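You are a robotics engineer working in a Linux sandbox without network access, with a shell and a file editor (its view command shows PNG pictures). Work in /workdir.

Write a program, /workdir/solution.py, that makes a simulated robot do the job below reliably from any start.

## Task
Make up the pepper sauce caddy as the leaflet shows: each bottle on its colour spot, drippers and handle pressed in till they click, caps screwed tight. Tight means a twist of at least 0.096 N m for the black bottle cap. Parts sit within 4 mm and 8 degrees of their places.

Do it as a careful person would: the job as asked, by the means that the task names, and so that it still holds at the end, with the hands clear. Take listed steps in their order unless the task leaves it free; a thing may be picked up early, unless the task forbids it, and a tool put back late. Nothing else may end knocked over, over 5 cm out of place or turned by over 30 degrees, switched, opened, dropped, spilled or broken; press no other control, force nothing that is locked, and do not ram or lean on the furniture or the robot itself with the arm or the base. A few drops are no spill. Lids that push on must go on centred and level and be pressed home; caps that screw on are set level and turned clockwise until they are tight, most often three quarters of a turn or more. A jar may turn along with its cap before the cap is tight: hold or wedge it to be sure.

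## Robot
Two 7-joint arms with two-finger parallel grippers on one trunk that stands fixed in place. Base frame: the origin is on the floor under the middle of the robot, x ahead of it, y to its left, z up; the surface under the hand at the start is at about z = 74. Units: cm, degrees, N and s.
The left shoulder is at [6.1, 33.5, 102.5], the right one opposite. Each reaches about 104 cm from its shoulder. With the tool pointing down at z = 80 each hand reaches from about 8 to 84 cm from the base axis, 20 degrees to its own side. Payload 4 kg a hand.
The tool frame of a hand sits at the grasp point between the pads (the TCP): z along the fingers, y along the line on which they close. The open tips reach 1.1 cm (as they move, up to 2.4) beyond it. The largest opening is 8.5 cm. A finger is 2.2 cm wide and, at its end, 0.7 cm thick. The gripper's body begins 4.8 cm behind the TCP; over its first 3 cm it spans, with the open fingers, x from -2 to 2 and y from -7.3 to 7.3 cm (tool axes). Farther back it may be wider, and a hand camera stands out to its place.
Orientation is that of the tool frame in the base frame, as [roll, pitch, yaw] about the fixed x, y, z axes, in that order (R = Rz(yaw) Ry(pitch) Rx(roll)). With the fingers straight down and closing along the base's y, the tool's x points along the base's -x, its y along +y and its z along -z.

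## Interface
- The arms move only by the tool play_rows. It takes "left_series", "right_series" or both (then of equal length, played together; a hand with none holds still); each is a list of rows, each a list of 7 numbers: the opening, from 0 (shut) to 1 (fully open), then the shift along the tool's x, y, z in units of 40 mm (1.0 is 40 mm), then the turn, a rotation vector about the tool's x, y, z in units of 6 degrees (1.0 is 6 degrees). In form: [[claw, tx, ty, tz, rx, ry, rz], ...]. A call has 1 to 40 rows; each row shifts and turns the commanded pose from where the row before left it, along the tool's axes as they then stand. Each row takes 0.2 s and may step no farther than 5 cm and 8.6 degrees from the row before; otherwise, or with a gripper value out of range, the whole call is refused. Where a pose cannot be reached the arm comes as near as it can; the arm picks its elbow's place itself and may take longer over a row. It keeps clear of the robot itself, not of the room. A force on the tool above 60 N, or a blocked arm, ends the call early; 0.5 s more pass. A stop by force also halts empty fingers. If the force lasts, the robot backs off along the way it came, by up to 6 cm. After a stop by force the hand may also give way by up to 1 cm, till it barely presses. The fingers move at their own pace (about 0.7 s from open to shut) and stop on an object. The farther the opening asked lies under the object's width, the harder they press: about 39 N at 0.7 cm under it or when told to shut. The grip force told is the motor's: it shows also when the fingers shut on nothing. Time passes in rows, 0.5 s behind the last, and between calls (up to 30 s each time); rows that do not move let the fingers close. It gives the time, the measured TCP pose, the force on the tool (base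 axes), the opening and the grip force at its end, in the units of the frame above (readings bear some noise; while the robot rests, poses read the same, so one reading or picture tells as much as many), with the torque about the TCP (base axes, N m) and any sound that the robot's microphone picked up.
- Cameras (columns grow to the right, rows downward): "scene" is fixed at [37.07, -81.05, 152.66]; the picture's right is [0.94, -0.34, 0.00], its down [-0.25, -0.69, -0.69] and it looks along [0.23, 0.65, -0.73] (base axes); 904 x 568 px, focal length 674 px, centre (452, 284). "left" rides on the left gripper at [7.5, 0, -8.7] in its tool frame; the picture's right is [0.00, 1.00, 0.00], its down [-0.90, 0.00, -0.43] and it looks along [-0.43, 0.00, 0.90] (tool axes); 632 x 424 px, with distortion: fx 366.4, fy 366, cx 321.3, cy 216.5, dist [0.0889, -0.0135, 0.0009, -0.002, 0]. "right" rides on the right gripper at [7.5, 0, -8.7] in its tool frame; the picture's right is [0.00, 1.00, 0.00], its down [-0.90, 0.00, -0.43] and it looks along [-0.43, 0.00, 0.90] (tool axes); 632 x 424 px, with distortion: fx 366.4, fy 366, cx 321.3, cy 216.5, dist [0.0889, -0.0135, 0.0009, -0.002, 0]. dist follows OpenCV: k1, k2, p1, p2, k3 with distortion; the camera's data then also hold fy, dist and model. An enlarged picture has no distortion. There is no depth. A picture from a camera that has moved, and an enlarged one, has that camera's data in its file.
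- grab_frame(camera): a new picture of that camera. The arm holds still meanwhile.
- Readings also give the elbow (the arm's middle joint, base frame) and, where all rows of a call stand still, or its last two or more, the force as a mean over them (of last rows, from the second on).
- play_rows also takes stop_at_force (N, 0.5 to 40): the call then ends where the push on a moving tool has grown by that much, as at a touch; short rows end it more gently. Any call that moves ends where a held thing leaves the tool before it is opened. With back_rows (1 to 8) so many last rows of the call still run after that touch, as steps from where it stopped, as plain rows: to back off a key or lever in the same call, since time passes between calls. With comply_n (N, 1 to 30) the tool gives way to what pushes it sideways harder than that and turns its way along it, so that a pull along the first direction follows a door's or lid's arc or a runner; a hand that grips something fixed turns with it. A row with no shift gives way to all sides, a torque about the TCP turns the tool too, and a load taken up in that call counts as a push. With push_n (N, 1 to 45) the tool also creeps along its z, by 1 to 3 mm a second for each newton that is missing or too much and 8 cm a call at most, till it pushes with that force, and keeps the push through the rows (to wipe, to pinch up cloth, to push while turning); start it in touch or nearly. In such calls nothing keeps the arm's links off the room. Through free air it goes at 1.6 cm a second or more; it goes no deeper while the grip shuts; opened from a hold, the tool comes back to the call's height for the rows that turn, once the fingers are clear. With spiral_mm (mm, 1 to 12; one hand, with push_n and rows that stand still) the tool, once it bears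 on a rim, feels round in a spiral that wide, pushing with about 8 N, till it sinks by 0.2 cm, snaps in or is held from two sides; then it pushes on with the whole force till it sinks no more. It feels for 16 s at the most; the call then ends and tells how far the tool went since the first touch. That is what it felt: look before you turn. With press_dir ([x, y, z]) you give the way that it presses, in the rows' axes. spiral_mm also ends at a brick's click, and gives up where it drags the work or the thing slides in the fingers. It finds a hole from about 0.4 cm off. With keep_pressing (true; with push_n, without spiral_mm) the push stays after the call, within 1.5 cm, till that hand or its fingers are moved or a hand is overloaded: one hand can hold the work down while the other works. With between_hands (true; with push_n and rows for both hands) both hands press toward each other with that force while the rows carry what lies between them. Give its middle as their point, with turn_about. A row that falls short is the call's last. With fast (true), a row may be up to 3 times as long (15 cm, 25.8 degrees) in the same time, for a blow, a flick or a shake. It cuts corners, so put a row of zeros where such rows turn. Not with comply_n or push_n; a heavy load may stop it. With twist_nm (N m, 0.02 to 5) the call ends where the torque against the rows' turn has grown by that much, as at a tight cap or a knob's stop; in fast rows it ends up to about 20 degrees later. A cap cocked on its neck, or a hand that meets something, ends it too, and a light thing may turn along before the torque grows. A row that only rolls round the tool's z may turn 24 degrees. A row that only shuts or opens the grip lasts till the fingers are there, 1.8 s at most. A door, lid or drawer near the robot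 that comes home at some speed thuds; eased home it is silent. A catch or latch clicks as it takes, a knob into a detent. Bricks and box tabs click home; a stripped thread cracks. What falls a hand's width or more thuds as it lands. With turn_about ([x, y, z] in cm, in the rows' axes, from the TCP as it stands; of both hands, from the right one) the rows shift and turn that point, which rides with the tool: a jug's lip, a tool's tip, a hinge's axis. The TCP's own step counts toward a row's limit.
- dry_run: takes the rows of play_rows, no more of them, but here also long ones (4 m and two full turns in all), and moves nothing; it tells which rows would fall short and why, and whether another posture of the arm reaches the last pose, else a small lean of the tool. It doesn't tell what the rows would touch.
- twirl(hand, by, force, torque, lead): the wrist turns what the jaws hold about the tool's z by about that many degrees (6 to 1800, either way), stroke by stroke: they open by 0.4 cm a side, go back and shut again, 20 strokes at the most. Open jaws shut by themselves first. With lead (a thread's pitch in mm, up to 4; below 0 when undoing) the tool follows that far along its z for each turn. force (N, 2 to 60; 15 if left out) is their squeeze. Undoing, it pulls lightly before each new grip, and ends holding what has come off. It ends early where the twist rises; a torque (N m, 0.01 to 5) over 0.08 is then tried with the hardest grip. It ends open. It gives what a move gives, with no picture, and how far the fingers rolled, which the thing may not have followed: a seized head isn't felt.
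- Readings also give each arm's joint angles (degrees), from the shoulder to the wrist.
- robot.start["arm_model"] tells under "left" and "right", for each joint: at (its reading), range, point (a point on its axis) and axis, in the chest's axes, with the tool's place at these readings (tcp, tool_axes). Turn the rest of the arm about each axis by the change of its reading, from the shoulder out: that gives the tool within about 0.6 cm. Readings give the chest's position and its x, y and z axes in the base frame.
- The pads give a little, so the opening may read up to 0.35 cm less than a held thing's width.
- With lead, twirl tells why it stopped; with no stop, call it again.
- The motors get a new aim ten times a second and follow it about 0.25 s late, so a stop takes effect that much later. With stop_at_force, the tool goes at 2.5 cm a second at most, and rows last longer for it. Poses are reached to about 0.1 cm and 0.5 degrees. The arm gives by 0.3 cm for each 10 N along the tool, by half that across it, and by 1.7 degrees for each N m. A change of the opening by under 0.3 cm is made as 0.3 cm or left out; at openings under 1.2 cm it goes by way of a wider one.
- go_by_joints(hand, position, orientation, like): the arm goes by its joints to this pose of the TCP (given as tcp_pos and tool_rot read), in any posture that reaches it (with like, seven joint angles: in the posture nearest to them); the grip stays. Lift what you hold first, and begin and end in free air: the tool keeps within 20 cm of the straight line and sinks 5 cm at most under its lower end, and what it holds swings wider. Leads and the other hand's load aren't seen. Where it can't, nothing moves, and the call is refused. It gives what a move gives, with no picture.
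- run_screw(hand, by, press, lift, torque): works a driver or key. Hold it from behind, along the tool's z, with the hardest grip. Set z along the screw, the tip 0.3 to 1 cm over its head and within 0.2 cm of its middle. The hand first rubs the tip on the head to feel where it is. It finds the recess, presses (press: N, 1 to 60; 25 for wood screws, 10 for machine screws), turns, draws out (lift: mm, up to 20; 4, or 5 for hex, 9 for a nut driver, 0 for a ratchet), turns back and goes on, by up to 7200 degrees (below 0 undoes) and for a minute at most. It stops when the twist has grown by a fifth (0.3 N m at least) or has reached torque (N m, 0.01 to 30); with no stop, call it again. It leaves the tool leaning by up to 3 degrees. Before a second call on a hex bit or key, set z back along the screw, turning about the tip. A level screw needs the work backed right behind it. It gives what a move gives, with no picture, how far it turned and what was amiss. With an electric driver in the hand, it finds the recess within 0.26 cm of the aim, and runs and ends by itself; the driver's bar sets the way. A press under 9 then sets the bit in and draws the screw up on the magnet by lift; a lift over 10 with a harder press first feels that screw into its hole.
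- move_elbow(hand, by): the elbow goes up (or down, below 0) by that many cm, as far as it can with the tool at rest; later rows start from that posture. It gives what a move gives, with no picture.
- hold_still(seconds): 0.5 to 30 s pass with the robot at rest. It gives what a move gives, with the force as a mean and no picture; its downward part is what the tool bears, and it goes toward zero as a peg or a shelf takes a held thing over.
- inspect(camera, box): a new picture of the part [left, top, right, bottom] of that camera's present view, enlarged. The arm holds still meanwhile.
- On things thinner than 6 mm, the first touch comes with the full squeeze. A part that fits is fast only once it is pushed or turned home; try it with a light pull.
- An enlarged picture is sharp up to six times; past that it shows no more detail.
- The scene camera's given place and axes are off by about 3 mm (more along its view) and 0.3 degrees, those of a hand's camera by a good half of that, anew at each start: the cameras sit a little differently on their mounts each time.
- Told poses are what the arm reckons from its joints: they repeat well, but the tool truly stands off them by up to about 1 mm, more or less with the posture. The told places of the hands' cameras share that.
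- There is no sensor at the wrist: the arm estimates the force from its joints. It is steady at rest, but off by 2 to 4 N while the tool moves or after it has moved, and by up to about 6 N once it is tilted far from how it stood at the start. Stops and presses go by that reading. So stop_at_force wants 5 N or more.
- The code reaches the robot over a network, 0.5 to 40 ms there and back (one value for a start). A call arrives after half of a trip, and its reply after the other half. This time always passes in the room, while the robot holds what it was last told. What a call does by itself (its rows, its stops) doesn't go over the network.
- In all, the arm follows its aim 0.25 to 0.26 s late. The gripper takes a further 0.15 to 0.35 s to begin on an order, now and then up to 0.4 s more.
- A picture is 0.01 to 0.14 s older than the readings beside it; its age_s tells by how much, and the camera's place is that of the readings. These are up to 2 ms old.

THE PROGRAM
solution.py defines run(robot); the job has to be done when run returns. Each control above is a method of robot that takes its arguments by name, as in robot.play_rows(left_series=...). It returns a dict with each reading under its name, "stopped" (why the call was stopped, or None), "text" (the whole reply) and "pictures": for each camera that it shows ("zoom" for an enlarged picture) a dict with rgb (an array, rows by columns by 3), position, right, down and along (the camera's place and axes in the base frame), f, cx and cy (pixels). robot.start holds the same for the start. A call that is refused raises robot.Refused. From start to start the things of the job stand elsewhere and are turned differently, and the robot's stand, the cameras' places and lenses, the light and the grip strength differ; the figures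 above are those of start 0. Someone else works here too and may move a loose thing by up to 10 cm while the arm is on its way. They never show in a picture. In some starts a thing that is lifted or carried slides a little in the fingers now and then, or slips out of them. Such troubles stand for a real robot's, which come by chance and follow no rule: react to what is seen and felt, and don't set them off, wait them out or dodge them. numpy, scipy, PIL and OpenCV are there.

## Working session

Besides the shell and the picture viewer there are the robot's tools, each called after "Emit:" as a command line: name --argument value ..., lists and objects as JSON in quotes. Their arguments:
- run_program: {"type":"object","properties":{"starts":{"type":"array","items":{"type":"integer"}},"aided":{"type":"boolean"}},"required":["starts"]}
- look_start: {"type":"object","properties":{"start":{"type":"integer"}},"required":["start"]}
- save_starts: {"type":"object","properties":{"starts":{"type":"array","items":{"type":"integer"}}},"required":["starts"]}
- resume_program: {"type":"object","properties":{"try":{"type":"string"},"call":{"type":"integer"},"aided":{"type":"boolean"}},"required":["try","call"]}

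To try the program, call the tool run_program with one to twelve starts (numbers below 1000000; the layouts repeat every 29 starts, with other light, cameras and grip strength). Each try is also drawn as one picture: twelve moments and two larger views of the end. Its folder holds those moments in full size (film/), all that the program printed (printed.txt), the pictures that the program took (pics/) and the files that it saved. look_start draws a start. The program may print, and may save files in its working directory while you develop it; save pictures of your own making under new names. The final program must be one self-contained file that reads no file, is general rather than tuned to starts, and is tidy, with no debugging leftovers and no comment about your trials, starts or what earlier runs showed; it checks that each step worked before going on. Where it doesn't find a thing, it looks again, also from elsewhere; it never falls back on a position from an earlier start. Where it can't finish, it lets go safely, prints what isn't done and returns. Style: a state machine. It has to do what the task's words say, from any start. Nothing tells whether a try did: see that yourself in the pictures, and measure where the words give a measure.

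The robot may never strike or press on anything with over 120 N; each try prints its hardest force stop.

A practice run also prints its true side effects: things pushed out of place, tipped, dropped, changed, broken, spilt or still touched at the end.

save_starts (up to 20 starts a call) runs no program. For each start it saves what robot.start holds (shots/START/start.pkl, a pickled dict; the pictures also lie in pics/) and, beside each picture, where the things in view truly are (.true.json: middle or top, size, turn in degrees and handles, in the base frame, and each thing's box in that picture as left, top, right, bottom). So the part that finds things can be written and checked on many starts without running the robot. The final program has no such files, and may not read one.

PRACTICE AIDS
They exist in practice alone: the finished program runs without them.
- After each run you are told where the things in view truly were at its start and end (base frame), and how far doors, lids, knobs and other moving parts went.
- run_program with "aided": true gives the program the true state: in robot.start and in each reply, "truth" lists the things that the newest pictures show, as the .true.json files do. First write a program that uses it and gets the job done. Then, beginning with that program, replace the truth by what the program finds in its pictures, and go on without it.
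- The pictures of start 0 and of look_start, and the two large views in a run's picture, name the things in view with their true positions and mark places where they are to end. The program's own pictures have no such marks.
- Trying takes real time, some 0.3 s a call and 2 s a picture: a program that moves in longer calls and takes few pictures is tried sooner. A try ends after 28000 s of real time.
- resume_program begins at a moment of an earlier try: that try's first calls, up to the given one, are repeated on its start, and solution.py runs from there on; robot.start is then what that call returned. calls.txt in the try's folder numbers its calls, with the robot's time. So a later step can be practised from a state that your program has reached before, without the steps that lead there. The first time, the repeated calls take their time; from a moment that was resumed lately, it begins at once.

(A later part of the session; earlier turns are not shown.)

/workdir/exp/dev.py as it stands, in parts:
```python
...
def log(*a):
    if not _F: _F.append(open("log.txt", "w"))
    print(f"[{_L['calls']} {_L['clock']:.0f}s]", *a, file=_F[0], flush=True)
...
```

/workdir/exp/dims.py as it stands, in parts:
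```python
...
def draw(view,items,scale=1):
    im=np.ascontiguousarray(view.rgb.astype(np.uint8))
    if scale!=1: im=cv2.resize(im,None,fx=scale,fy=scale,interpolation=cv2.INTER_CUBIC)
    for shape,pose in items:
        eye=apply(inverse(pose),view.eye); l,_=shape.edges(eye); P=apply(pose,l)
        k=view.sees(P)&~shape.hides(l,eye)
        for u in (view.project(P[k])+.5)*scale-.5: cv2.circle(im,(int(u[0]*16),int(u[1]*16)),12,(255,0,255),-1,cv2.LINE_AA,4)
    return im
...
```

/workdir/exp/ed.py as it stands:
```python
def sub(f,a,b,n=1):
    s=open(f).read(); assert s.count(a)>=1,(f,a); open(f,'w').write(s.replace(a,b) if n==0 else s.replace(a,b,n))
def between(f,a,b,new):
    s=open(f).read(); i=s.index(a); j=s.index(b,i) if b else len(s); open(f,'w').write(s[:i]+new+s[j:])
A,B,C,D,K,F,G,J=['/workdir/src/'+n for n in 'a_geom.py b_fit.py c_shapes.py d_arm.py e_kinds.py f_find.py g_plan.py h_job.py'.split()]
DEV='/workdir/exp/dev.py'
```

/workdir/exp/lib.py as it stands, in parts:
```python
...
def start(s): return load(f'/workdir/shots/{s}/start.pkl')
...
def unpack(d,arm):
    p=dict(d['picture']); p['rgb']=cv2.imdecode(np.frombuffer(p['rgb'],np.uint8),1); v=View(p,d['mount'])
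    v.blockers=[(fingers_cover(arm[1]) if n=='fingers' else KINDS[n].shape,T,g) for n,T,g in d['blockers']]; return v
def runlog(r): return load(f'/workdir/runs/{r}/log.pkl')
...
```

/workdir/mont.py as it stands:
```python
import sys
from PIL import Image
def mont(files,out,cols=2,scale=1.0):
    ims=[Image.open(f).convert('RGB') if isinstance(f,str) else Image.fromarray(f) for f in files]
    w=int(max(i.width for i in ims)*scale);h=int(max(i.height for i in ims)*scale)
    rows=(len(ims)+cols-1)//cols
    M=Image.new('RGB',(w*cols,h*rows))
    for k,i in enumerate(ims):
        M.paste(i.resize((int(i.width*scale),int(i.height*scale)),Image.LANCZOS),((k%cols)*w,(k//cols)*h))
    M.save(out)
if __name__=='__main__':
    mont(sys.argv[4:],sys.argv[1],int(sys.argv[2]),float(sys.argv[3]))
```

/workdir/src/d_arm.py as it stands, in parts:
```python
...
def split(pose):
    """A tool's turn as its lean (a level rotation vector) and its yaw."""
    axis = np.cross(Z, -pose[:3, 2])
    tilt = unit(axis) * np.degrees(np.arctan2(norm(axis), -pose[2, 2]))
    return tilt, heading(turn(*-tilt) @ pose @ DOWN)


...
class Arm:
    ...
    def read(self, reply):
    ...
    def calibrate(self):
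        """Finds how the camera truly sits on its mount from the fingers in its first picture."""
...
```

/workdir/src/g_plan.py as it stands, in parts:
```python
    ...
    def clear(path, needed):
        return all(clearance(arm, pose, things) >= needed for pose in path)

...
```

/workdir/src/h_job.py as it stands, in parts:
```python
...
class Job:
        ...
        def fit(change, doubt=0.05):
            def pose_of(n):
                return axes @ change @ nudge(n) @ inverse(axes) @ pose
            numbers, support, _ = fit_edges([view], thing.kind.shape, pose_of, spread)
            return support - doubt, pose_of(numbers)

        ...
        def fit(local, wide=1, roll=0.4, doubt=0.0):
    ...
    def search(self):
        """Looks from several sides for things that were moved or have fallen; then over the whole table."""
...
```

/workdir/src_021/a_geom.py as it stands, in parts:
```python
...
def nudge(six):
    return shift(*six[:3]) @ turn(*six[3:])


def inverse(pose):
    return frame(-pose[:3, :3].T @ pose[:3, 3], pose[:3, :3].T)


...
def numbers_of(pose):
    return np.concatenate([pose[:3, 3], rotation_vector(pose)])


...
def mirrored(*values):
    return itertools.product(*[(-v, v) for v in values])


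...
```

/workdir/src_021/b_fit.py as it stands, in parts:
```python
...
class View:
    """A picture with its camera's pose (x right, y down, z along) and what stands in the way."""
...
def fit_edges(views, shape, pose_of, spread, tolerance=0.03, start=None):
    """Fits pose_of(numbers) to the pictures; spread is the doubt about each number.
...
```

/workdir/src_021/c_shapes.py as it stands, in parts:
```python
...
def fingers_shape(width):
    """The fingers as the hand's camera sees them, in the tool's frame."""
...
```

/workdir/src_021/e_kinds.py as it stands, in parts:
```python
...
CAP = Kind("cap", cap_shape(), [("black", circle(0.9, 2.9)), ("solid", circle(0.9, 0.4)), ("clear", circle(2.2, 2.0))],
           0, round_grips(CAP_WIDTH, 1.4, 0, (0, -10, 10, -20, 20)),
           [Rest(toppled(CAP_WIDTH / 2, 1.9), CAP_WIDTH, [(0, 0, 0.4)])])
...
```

View /workdir/tmp/a.png

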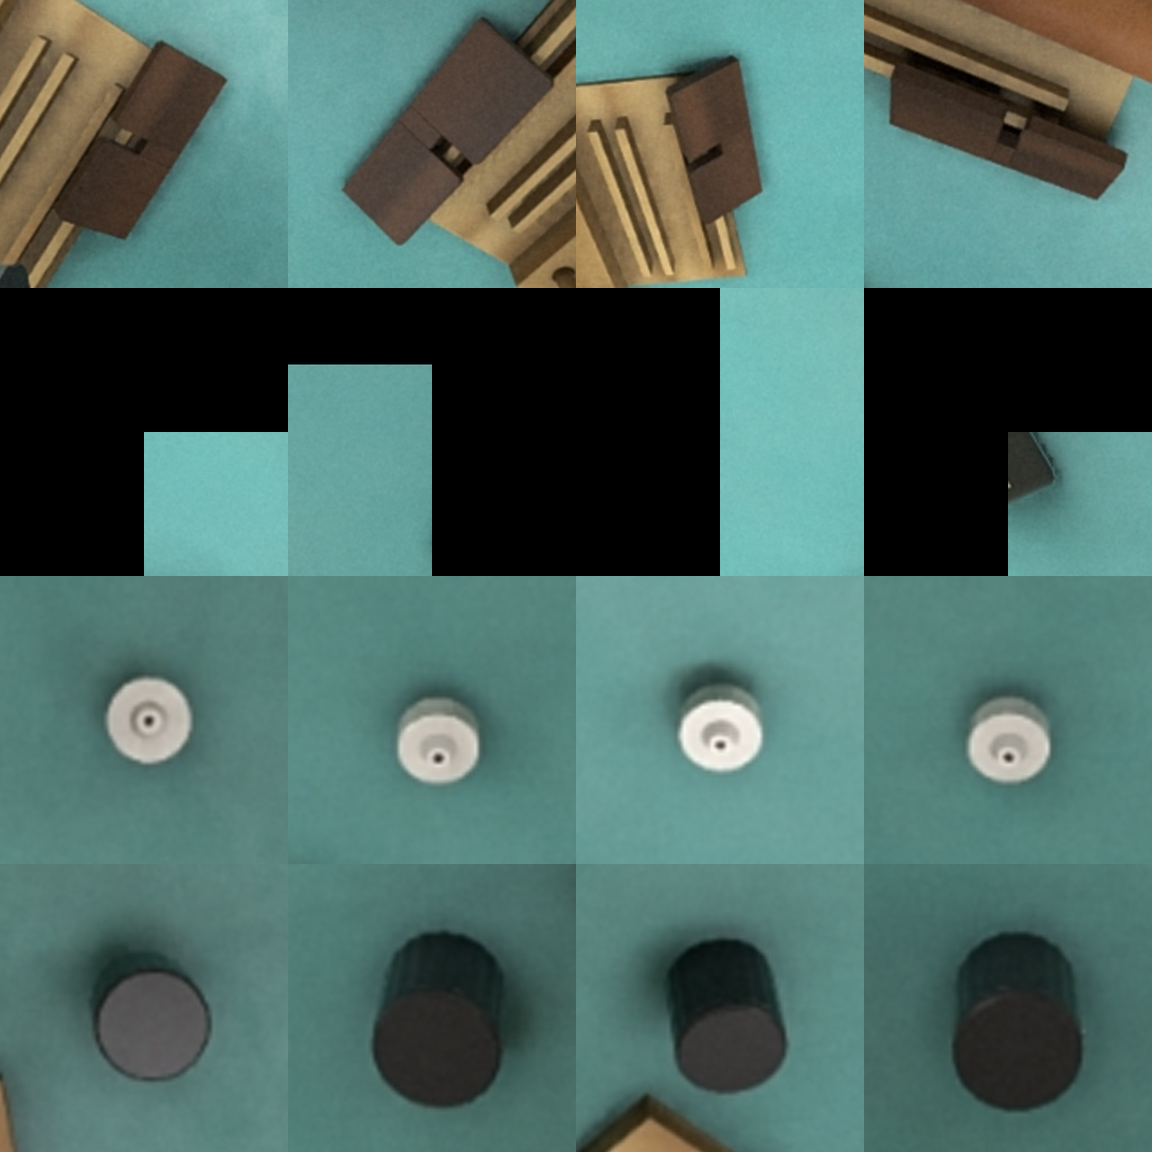

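```bash
cd /workdir && cat > exp/t_sup.py <<'E'
import re,glob,sys,collections,numpy as np
D=collections.defaultdict(list)
for pre in sys.argv[1:]:
  for f in sorted(glob.glob(f'/workdir/runs/{pre}*/log.txt')):
    last=''
    for l in open(f):
        m=re.search(r'#(\d+) (see|load) (.*?) sup ([\d.-]+)',l)
        if 'plan ==' in l: last='first'
        if m:
            k=m[3] if 'bottle' not in m[3] else 'bottle'
            D[(k,m[2],last)].append((float(m[4]),f.split('/')[3].replace('start','')+'#'+m[1])); last='later'
for k in sorted(D):
    v=sorted(D[k]); print(k,len(v),np.percentile([x[0] for x in v],[10,50]).round(2),v[:5])
E
python3 exp/t_sup.py 015 016 017 018 019 020 022_start87; python3 - <<'E'
exec(open('/workdir/exp/lib.py').read())
L=runlog('022_start87'); ims=[]
for i in (47,48,49):
    f=L['fits'][i]; v=unpack(f['view'],f['arm']); ims.append(v.rgb.astype(np.uint8))
for i in (47,48,49):
    f=L['fits'][i]; v=unpack(f['view'],f['arm']); ims.append(draw(v,[(CAP.shape,f['after'])]))
mont(ims,'/workdir/tmp/a.png',3,.8)
E
```

```text
('bottle', 'load', 'later') 89 [0.66 0.73] [(0.6, '016_3#21'), (0.6, '020_62#11'), (0.61, '019_2#23'), (0.62, '020_62#27'), (0.63, '020_62#23')]
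('bottle', 'see', 'first') 72 [0.54 0.68] [(0.52, '019_2#46'), (0.53, '019_2#28'), (0.53, '019_2#31'), (0.53, '019_2#49'), (0.53, '019_2#52')]
('bottle', 'see', 'later') 125 [0.55 0.74] [(0.47, '022_87#27'), (0.5, '022_87#28'), (0.51, '022_87#30'), (0.53, '019_2#39'), (0.53, '019_2#48')]
('caddy', 'load', 'later') 14 [0.82 0.84] [(0.81, '016_8#1'), (0.82, '016_2#1'), (0.82, '019_0#1'), (0.82, '020_64#1'), (0.83, '020_63#1')]
('caddy', 'see', 'first') 14 [0.83 0.84] [(0.78, '019_6#0'), (0.83, '019_3#0'), (0.83, '019_5#0'), (0.84, '016_2#0'), (0.84, '019_2#0')]
('caddy', 'see', 'later') 154 [0.74 0.81] [(0.15, '020_58#68'), (0.18, '020_62#64'), (0.31, '016_3#16'), (0.56, '020_58#69'), (0.66, '020_58#71')]
('cap', 'load', 'later') 55 [0.71 0.77] [(0.66, '016_3#63'), (0.67, '016_11#61'), (0.67, '016_13#59'), (0.7, '016_13#47'), (0.7, '020_64#60')]
('cap', 'see', 'first') 54 [0.66 0.8 ] [(0.44, '022_87#48'), (0.46, '022_87#49'), (0.54, '022_87#47'), (0.65, '016_2#48'), (0.65, '020_59#55')]
('cap', 'see', 'later') 51 [0.71 0.8 ] [(0.66, '016_3#57'), (0.68, '020_63#56'), (0.69, '020_65#55'), (0.7, '020_62#49'), (0.7, '022_87#46')]
('dripper', 'load', 'later') 56 [0.7  0.74] [(0.67, '020_62#39'), (0.68, '016_13#39'), (0.68, '020_62#43'), (0.69, '016_13#43'), (0.69, '016_14#40')]
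('dripper', 'see', 'first') 54 [0.76 0.82] [(0.65, '022_87#32'), (0.66, '022_87#23'), (0.67, '022_87#22'), (0.69, '022_87#33'), (0.76, '016_11#40')]
('dripper', 'see', 'later') 110 [0.68 0.75] [(0.22, '020_58#63'), (0.22, '020_64#65'), (0.23, '022_87#51'), (0.26, '020_64#66'), (0.27, '022_87#52')]
('handle', 'load', 'later') 49 [0.61 0.73] [(0.56, '020_65#65'), (0.6, '016_3#71'), (0.6, '016_8#67'), (0.61, '020_62#63'), (0.61, '020_62#66')]
('handle', 'see', 'first') 27 [0.78 0.83] [(0.71, '016_3#70'), (0.71, '020_62#62'), (0.77, '016_13#62'), (0.78, '016_2#64'), (0.78, '019_1#42')]
('handle', 'see', 'later') 25 [0.71 0.81] [(0.65, '020_65#70'), (0.67, '020_62#69'), (0.71, '020_63#71'), (0.72, '016_13#68'), (0.74, '016_14#73')]
('long divider', 'load', 'later') 52 [0.72 0.81] [(0.66, '020_62#1'), (0.69, '016_3#4'), (0.7, '019_7#1'), (0.71, '016_2#4'), (0.72, '016_3#6')]
('long divider', 'see', 'first') 37 [0.72 0.8 ] [(0.65, '019_6#3'), (0.7, '019_7#0'), (0.71, '016_13#0'), (0.71, '020_62#0'), (0.72, '016_11#0')]
('long divider', 'see', 'later') 30 [0.8  0.86] [(0.77, '020_62#4'), (0.79, '019_4#27'), (0.79, '019_4#6'), (0.8, '019_4#18'), (0.81, '019_4#24')]
('short divider', 'load', 'later') 49 [0.6  0.67] [(0.42, '016_3#12'), (0.52, '016_3#14'), (0.59, '019_2#17'), (0.59, '020_62#8'), (0.6, '016_3#9')]
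('short divider', 'see', 'first') 52 [0.58 0.68] [(0.31, '019_7#6'), (0.49, '019_0#15'), (0.49, '019_3#10'), (0.51, '019_0#10'), (0.55, '020_62#5')]
('short divider', 'see', 'later') 25 [0.81 0.85] [(0.78, '019_7#9'), (0.8, '019_2#20'), (0.81, '020_62#9'), (0.82, '019_7#15'), (0.82, '019_7#18')]
```

View /workdir/tmp/a.png

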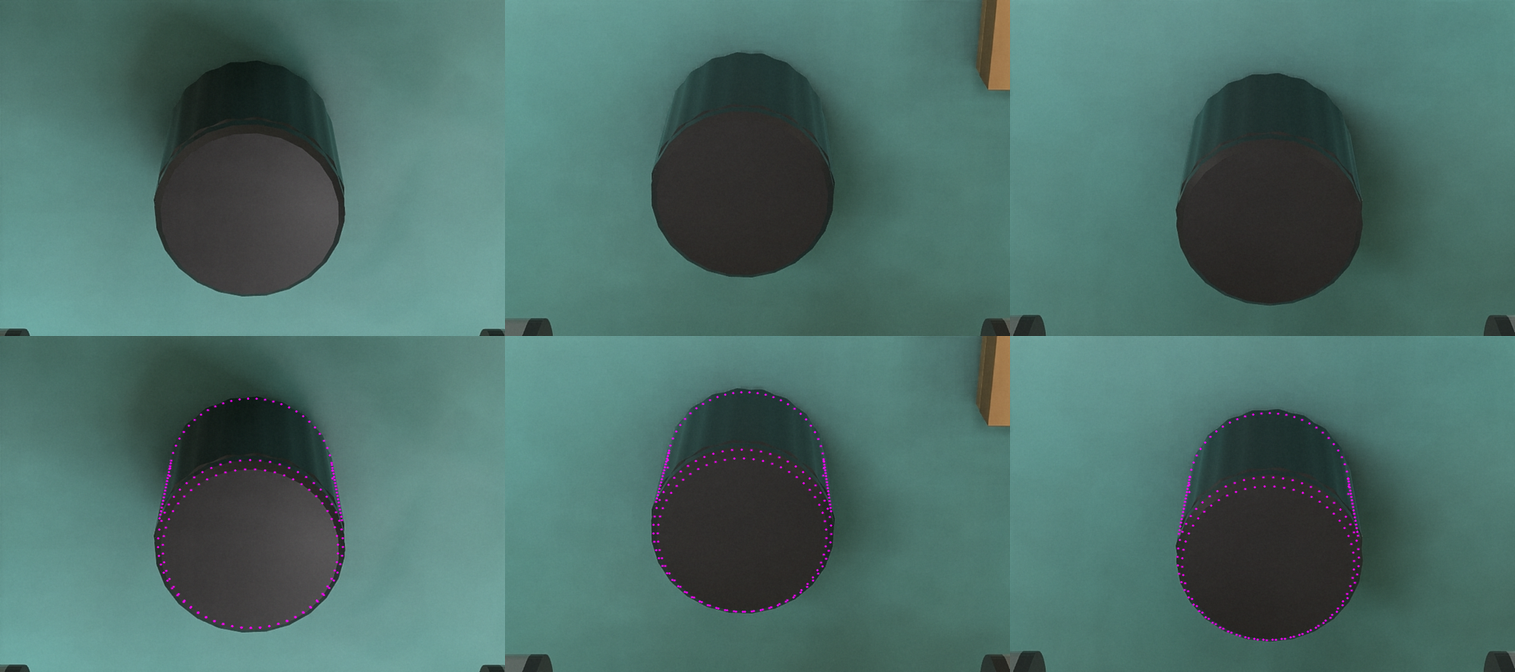

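Emit:
save_starts --starts '[87,88,89,90,91,92,93,94,95,96,97,98,99,100,101,116,117,118,119,120]'

```text
shots/87: start.pkl, pics/000_scene.true.json, pics/000_right.true.json, pics/000_left.true.json
shots/88: start.pkl, pics/000_scene.true.json, pics/000_right.true.json, pics/000_left.true.json
shots/89: start.pkl, pics/000_scene.true.json, pics/000_right.true.json, pics/000_left.true.json
shots/90: start.pkl, pics/000_scene.true.json, pics/000_right.true.json, pics/000_left.true.json
shots/91: start.pkl, pics/000_scene.true.json, pics/000_right.true.json, pics/000_left.true.json
shots/92: start.pkl, pics/000_scene.true.json, pics/000_right.true.json, pics/000_left.true.json
shots/93: start.pkl, pics/000_scene.true.json, pics/000_right.true.json, pics/000_left.true.json
shots/94: start.pkl, pics/000_scene.true.json, pics/000_right.true.json, pics/000_left.true.json
shots/95: start.pkl, pics/000_scene.true.json, pics/000_right.true.json, pics/000_left.true.json
shots/96: start.pkl, pics/000_scene.true.json, pics/000_right.true.json, pics/000_left.true.json
shots/97: start.pkl, pics/000_scene.true.json, pics/000_right.true.json, pics/000_left.true.json
shots/98: start.pkl, pics/000_scene.true.json, pics/000_right.true.json, pics/000_left.true.json
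shots/99: start.pkl, pics/000_scene.true.json, pics/000_right.true.json, pics/000_left.true.json
shots/100: start.pkl, pics/000_scene.true.json, pics/000_right.true.json, pics/000_left.true.json
shots/101: start.pkl, pics/000_scene.true.json, pics/000_right.true.json, pics/000_left.true.json
shots/116: start.pkl, pics/000_scene.true.json, pics/000_right.true.json, pics/000_left.true.json
shots/117: start.pkl, pics/000_scene.true.json, pics/000_right.true.json, pics/000_left.true.json
shots/118: start.pkl, pics/000_scene.true.json, pics/000_right.true.json, pics/000_left.true.json
shots/119: start.pkl, pics/000_scene.true.json, pics/000_right.true.json, pics/000_left.true.json
shots/120: start.pkl, pics/000_scene.true.json, pics/000_right.true.json, pics/000_left.true.json
```

```bash
cd /workdir && cat > exp/t_cal.py <<'E'
exec(open('/workdir/exp/lib.py').read())
import os
for s in sorted(map(int,os.listdir('/workdir/shots'))):
    class R: start=start(s)
    out=''
    for side in ('right','left'):
        a=Arm(R,side); view=View(R.start['pictures'][side])
        n,sup,d=fit_edges([view], fingers_shape(a.width), lambda n: view.told @ inverse(a.camera @ nudge(n)), [0.17] * 6, 0.02)
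        out+=f" {side[0]} f{view.focal[0]:.0f} w{a.width} {sup:.2f} {n}"
    print(s,out)
print(d)
E
python3 exp/t_cal.py; grep "see\|load" runs/022_start87/log.txt | cut -c1-150 | sed -n 18,60p
```

```text
0  r f366 w8.51 0.94 [ 0.13  0.27  0.21 -0.06 -0.12 -0.09] l f366 w8.51 0.91 [ 0.16  0.01 -0.17  0.04 -0.02 -0.08]
1  r f366 w8.51 0.91 [ 0.14  0.   -0.17  0.01  0.09  0.04] l f366 w8.51 0.93 [ 0.04  0.21 -0.09 -0.    0.07  0.16]
2  r f366 w8.52 0.92 [ 0.   -0.11  0.02  0.13 -0.11 -0.05] l f366 w8.52 0.93 [ 0.05 -0.   -0.04  0.03 -0.    0.03]
3  r f366 w8.51 0.86 [-0.14 -0.05 -0.27  0.05  0.05  0.09] l f366 w8.51 0.92 [-0.15 -0.09 -0.13  0.04  0.01  0.13]
4  r f366 w8.5 0.94 [-0.21  0.08 -0.06 -0.04 -0.1  -0.01] l f366 w8.5 0.93 [ 0.03  0.03 -0.55 -0.02 -0.02 -0.04]
5  r f366 w8.52 0.95 [ 0.05 -0.    0.21  0.01  0.02  0.12] l f366 w8.52 0.95 [-0.04 -0.01 -0.27 -0.   -0.04 -0.05]
6  r f366 w8.51 0.94 [-0.03 -0.01  0.22  0.05 -0.02  0.12] l f366 w8.51 0.91 [-0.03  0.07 -0.11  0.02 -0.11 -0.15]
7  r f366 w8.52 0.93 [ 0.35  0.12 -0.02  0.05  0.1   0.17] l f366 w8.52 0.86 [ 0.01  0.05 -0.06  0.12  0.    0.01]
8  r f366 w8.53 0.94 [ 0.18 -0.02 -0.31  0.02 -0.03 -0.02] l f366 w8.53 0.95 [ 0.08 -0.04 -0.24  0.05 -0.04 -0.13]
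9  r f366 w8.53 0.92 [-0.16 -0.11  0.02  0.05 -0.06  0.01] l f366 w8.53 0.92 [-0.07  0.02 -0.01  0.12  0.02  0.07]
10  r f366 w8.51 0.89 [ 0.15  0.13 -0.01  0.01 -0.05 -0.15] l f366 w8.51 0.92 [ 0.    0.26  0.19  0.03 -0.07  0.08]
11  r f366 w8.52 0.96 [ 0.18  0.19 -0.34 -0.03  0.03 -0.04] l f366 w8.52 0.93 [-0.14  0.1  -0.11  0.1  -0.03 -0.07]
12  r f366 w8.51 0.92 [-0.11 -0.1  -0.46  0.04  0.02  0.06] l f366 w8.51 0.93 [-0.13 -0.1  -0.19  0.06 -0.05 -0.01]
13  r f366 w8.52 0.92 [-0.13 -0.26  0.06  0.15 -0.08 -0.04] l f366 w8.52 0.92 [ 0.23 -0.3  -0.04  0.13 -0.02 -0.03]
14  r f366 w8.53 0.95 [ 0.11 -0.19 -0.03  0.03 -0.02  0.  ] l f366 w8.53 0.95 [-0.04 -0.    0.21  0.03  0.05  0.13]
87  r f366 w8.51 0.67 [ 0.13  0.38  0.04 -0.08  0.01 -0.02] l f366 w8.51 0.95 [ 0.11  0.1   0.15  0.05 -0.06 -0.1 ]
88  r f366 w8.51 0.93 [ 0.13  0.08 -0.1   0.07 -0.02 -0.09] l f366 w8.51 0.92 [-0.03  0.04  0.12  0.06 -0.06  0.07]
89  r f366 w8.53 0.95 [-0.11  0.1   0.19 -0.01 -0.1  -0.07] l f366 w8.53 0.95 [-0.03 -0.08 -0.11  0.03  0.07  0.21]
90  r f366 w8.5 0.92 [-0.08 -0.15  0.18  0.06 -0.05  0.01] l f366 w8.5 0.91 [-0.1  -0.01 -0.09  0.04 -0.04 -0.09]
91  r f366 w8.51 0.93 [ 0.17 -0.24 -0.12  0.07 -0.01 -0.02] l f366 w8.51 0.95 [ 0.    0.06  0.02  0.02  0.02 -0.04]
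92  r f366 w8.5 0.86 [ 0.17 -0.1  -0.15  0.08 -0.05 -0.12] l f366 w8.5 0.94 [ 0.2  -0.13 -0.14  0.09  0.04 -0.08]
93  r f366 w8.52 0.89 [-0.01  0.01  0.1   0.1  -0.1  -0.09] l f366 w8.52 0.91 [-0.05  0.25 -0.12  0.07 -0.05  0.01]
94  r f366 w8.53 0.95 [ 0.08  0.    0.24  0.05 -0.01 -0.15] l f366 w8.53 0.88 [ 0.04  0.07 -0.15  0.06 -0.02 -0.11]
95  r f366 w8.53 0.95 [-0.09 -0.04  0.08  0.03 -0.11 -0.1 ] l f366 w8.53 0.95 [-0.04 -0.04 -0.09 -0.06 -0.01 -0.02]
96  r f366 w8.53 0.87 [ 0.18 -0.19 -0.19  0.06  0.01 -0.11] l f366 w8.53 0.89 [ 0.09  0.06  0.09  0.09  0.02 -0.  ]
97  r f366 w8.52 0.94 [ 0.06  0.09 -0.4  -0.06  0.04  0.09] l f366 w8.52 0.89 [ 0.01  0.03 -0.47  0.03  0.01 -0.06]
98  r f366 w8.52 0.88 [-0.02  0.08 -0.25  0.03 -0.07 -0.06] l f366 w8.52 0.86 [ 0.1   0.01 -0.25  0.08 -0.03 -0.13]
99  r f366 w8.52 0.90 [-0.01 -0.    0.1   0.14 -0.13 -0.13] l f366 w8.52 0.92 [-0.13  0.11  0.16  0.06 -0.04 -0.03]
100  r f366 w8.53 0.95 [ 0.13  0.05 -0.35 -0.01 -0.02 -0.05] l f366 w8.53 0.92 [-0.04 -0.05  0.26  0.12  0.01  0.03]
101  r f366 w8.51 0.91 [ 0.05  0.02 -0.18  0.04  0.09  0.08] l f366 w8.51 0.94 [ 0.1   0.13 -0.08  0.02  0.14  0.2 ]
116  r f366 w8.51 0.92 [-0.04 -0.05 -0.03  0.06 -0.02  0.15] l f366 w8.51 0.86 [ 0.03 -0.04 -0.05  0.09  0.11  0.15]
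117  r f366 w8.53 0.92 [-0.01  0.26 -0.29 -0.03  0.03 -0.05] l f366 w8.53 0.92 [ 0.1   0.2  -0.24 -0.02 -0.04 -0.02]
118  r f366 w8.53 0.93 [ 0.15 -0.   -0.27  0.03  0.05  0.02] l f366 w8.53 0.90 [ 0.07  0.2   0.05  0.01 -0.03 -0.03]
119  r f366 w8.51 0.90 [ 0.16 -0.01 -0.06 -0.    0.02  0.01] l f366 w8.51 0.94 [ 0.03  0.12 -0.24 -0.08 -0.    0.04]
120  r f366 w8.51 0.94 [-0.12  0.15  0.29  0.03 -0.06 -0.03] l f366 w8.51 0.92 [-0.17  0.28  0.01 -0.03 -0.12 -0.01]
[0.03 0.02 0.01 0.14 0.13 0.09]
[130 228s]    #17 see brown bottle sup 0.80 [-0.01 -0.03  0.07  0.07 -0.01  0.26] true brown sau d[ 0.1  -0.03 -0.02] yaw-0 tilt0
[133 232s]    #18 see green bottle sup 0.71 [-0.04 -0.01 -0.    0.    0.    0.48] true green sau d[ 0.06 -0.08  0.  ] yaw-0 tilt0
[140 244s]    #19 load green bottle sup 0.74 [-0.   -0.08 -0.06  0.83 -0.13 -0.18] true green sau d[-0.02  0.01 -0.07] yaw-1 tilt1
[141 244s]    #20 see caddy sup 0.83 [ 0.02 -0.01  0.04  0.    0.   -0.  ] true gift cadd d[ 0.07 -0.05  0.02] yaw-0 tilt0
[152 260s]    #21 see green bottle sup 0.77 [0.02 0.01 0.03 0.12 0.06 0.03] true green sau d[ 0.05 -0.06 -0.  ] yaw-0 tilt0
[157 274s]    #22 see dripper sup 0.67 [-0.07 -0.07  0.17 -0.    0.   -0.  ] true white dri d[ 0.18  0.05 -0.17] yaw-29 tilt0
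[180 325s]    #23 see dripper sup 0.66 [-0.38 -0.06  0.17 -0.   -0.   -0.  ] true white dri d[ 0.08  0.41 -0.17] yaw15 tilt0
[187 336s]    #24 load dripper sup 0.71 [ 0.25  0.12 -0.53  0.11  0.97 -0.  ] true white dri d[-0.11  0.18 -0.69] yaw14 tilt0
[188 336s]    #25 see brown bottle sup 0.53 [ 0.15 -0.33  0.04  0.    0.    4.16] true brown sau d[-0.08  0.28 -0.02] yaw-4 tilt0
[194 343s]    #26 load dripper sup 0.71 [-0.04 -0.02  0.02  0.01  0.01  0.  ] true white dri d[-0.18  0.24 -0.67] yaw15 tilt1
[195 343s]    #27 see brown bottle sup 0.47 [ 0.03  0.01  0.04 -0.   -0.    0.31] true brown sau d[-0.11  0.27 -0.06] yaw-5 tilt0
[196 343s]    #28 see brown bottle sup 0.50 [-0.01 -0.09  0.11  0.    0.    3.18] true brown sau d[-0.08  0.37 -0.13] yaw-7 tilt0
[202 350s]    #29 load dripper sup 0.75 [ -0.47  -0.    -0.08   0.27 -19.42  -0.03] true white dri d[-0.08  0.58 -1.05] yaw16 tilt20
[203 350s]    #30 see brown bottle sup 0.51 [ 0.04  0.06  0.14  0.   -0.   -0.17] true brown sau d[-0.11  0.31 -0.26] yaw-7 tilt0
[213 364s]    #31 see dripper sup 0.90 [-0.18  0.    0.21 -0.03 -0.04 -0.  ] true white dri d[-0.07  0.41 -0.47] yaw12 tilt0
[216 369s]    #32 see dripper sup 0.65 [-0.02 -0.43  0.16  0.   -0.   -0.  ] true white dri d[ 0.04  0.4  -0.16] yaw-39 tilt0
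[240 416s]    #33 see dripper sup 0.69 [-0.16 -0.24  0.16 -0.   -0.   -0.  ] true white dri d[ 0.24  0.25 -0.16] yaw40 tilt0
[248 429s]    #34 load dripper sup 0.74 [ 0.04  0.23 -0.52 -0.04  0.85 -0.  ] true white dri d[ 0.12  0.16 -0.59] yaw41 tilt0
[249 429s]    #35 see green bottle sup 0.59 [-0.13 -0.17  0.06  0.   -0.    0.1 ] true green sau d[ 0.19  0.12 -0.04] yaw-0 tilt0
[253 435s]    #36 load dripper sup 0.76 [ 0.02  0.   -0.05 -0.07  0.07 -0.  ] true white dri d[ 0.14  0.17 -0.66] yaw41 tilt1
[254 435s]    #37 see green bottle sup 0.61 [ 0.01 -0.02  0.1   0.   -0.   -0.1 ] true green sau d[ 0.18  0.14 -0.15] yaw-0 tilt0
[259 441s]    #38 load dripper sup 0.75 [ 0.02 -0.03  0.01 -0.05  0.04 -0.  ] true white dri d[ 0.11  0.23 -0.63] yaw41 tilt1
[260 441s]    #39 see green bottle sup 0.68 [ 0.04  0.03  0.11  0.   -0.   -0.11] true green sau d[ 0.15  0.11 -0.26] yaw0 tilt0
[268 450s]    #40 load dripper sup 0.76 [-0.02  0.03  0.01 -0.05 -0.06  0.  ] true white dri d[ 0.12  0.16 -0.61] yaw40 tilt1
[269 450s]    #41 see green bottle sup 0.75 [ 0.01 -0.03  0.11  0.   -0.   -0.08] true green sau d[ 0.14  0.14 -0.36] yaw0 tilt0
[282 466s]    #42 see dripper sup 0.79 [-0.13  0.03  0.2   0.02 -0.14 -0.  ] true white dri d[ 0.07  0.2  -0.56] yaw41 tilt0
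[285 470s]    #43 see cap sup 0.76 [-0.48  0.17  0.32 -0.   -0.   -0.  ] true black bot d[ 0.19  0.16 -0.32] yaw31 tilt0
[292 482s]    #44 load cap sup 0.74 [ 0.05  0.22 -0.27  0.22  0.09  0.  ] true black bot d[ 0.06  0.2  -0.69] yaw32 tilt0
[293 482s]    #45 see dripper sup 0.79 [-0.21  0.2   0.07 -0.   -0.   -0.  ] true white dri d[ 0.08  0.27 -0.34] yaw12 tilt0
[326 597s]    #46 see cap sup 0.70 [ 0.32 -0.13  0.36  0.06  0.23  0.  ] true white dri d[-0.05 -0.01  0.1 ] yaw-32 tilt0
[329 604s]    #47 see cap sup 0.54 [-0.05 -0.08  0.27 -0.   -0.   -0.  ] true black bot d[ 0.1   0.09 -0.27] yaw-20 tilt0
[352 650s]    #48 see cap sup 0.44 [-0.21  0.08  0.25  0.    0.   -0.  ] true black bot d[-0.13  0.37 -0.25] yaw-39 tilt0
[368 692s]    #49 see cap sup 0.46 [ 0.12 -0.34  0.21  0.    0.   -0.  ] true black bot d[-0.1   0.33 -0.21] yaw0 tilt0
[376 704s]    #50 load cap sup 0.78 [ 0.15 -0.01 -0.36 -0.05  0.34 -0.  ] true black bot d[-0.13  0.15 -0.58] yaw0 tilt0
[377 704s]    #51 see dripper sup 0.23 [-0.24  0.11 -0.02 -0.    0.    0.  ] true white dri d[-1.22 -3.87 -0.34] yaw-3 tilt0
[378 704s]    #52 see dripper sup 0.27 [-1.58 -0.36 -0.   -0.    0.    0.  ] true white dri d[ 0.12 -3.41 -0.36] yaw-3 tilt0
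[394 729s]    #53 load cap sup 0.76 [-0.05  0.08 -0.44  0.01 -0.29  0.  ] true black bot d[-0.16  0.18 -0.64] yaw-0 tilt0
[395 729s]    #54 see dripper sup 0.75 [-0.05  0.26  0.07  0.    0.   -0.  ] true white dri d[-0.18  0.22 -0.45] yaw42 tilt0
[416 814s]    #55 see cap sup 0.80 [-0.15 -0.01  0.11  0.04 -0.25 -0.  ] true white dri d[0.07 0.19 0.24] yaw0 tilt0
[421 824s]    #56 see handle sup 0.80 [ 0.05  0.1  -0.09 -0.15  0.   -0.07] true caddy han d[0.1  0.01 0.09] yaw0 tilt0
    table = np.median(view.sample(view.project(top[view.sees(top)])[None])[0], 0)
```

```bash
cd /workdir && python3 - <<'E'
exec(open('exp/ed.py').read())
between(D,"        numbers, support, _ = fit_edges([view], fingers_shape(self.width),","        if support > 0.5:","""        fits = [fit_edges([view], fingers_shape(self.width), lambda n: view.told @ inverse(self.camera @ nudge(n)),
                          [0.17, 0.17, 0.25, 0.17, 0.17, 0.17], 0.02, [*guess, 0, 0, 0])
                for guess in [0 * Z, *mirrored(0.2, 0.2, 0.35)]]
        numbers, support, _ = max(fits, key=lambda fit: fit[1])
""")
E
cat > exp/t_cal.py <<'E'
exec(open('/workdir/exp/lib.py').read())
import os,time
_fe=fit_edges; FS=[]
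def fit_edges(*a):
    r=_fe(*a); FS.append(r); return r
for s in sorted(map(int,os.listdir('/workdir/shots'))):
    class R: start=start(s)
    for side in ('right','left'):
        a=Arm(R,side); FS.clear(); t=time.time(); a.calibrate(); n=numbers_of(a.mount)
        if np.abs(FS[0][0]-n)[:3].max()>0.02 or s==87: print(s,side,n,FS[0][0],np.array([f[1] for f in FS]),round(time.time()-t,1))
E
python3 exp/t_cal.py
```

```text
87 right [ 0.13  0.1   0.63 -0.02 -0.01 -0.03] [ 0.13  0.1   0.63 -0.04 -0.01 -0.03] [0.94 0.47 0.94 0.94 0.94 0.46 0.94 0.67 0.94] 0.2
87 left [ 0.11  0.1   0.15  0.05 -0.06 -0.1 ] [ 0.11  0.1   0.15  0.05 -0.06 -0.1 ] [0.95 0.95 0.95 0.95 0.95 0.95 0.95 0.95 0.95] 0.2
```

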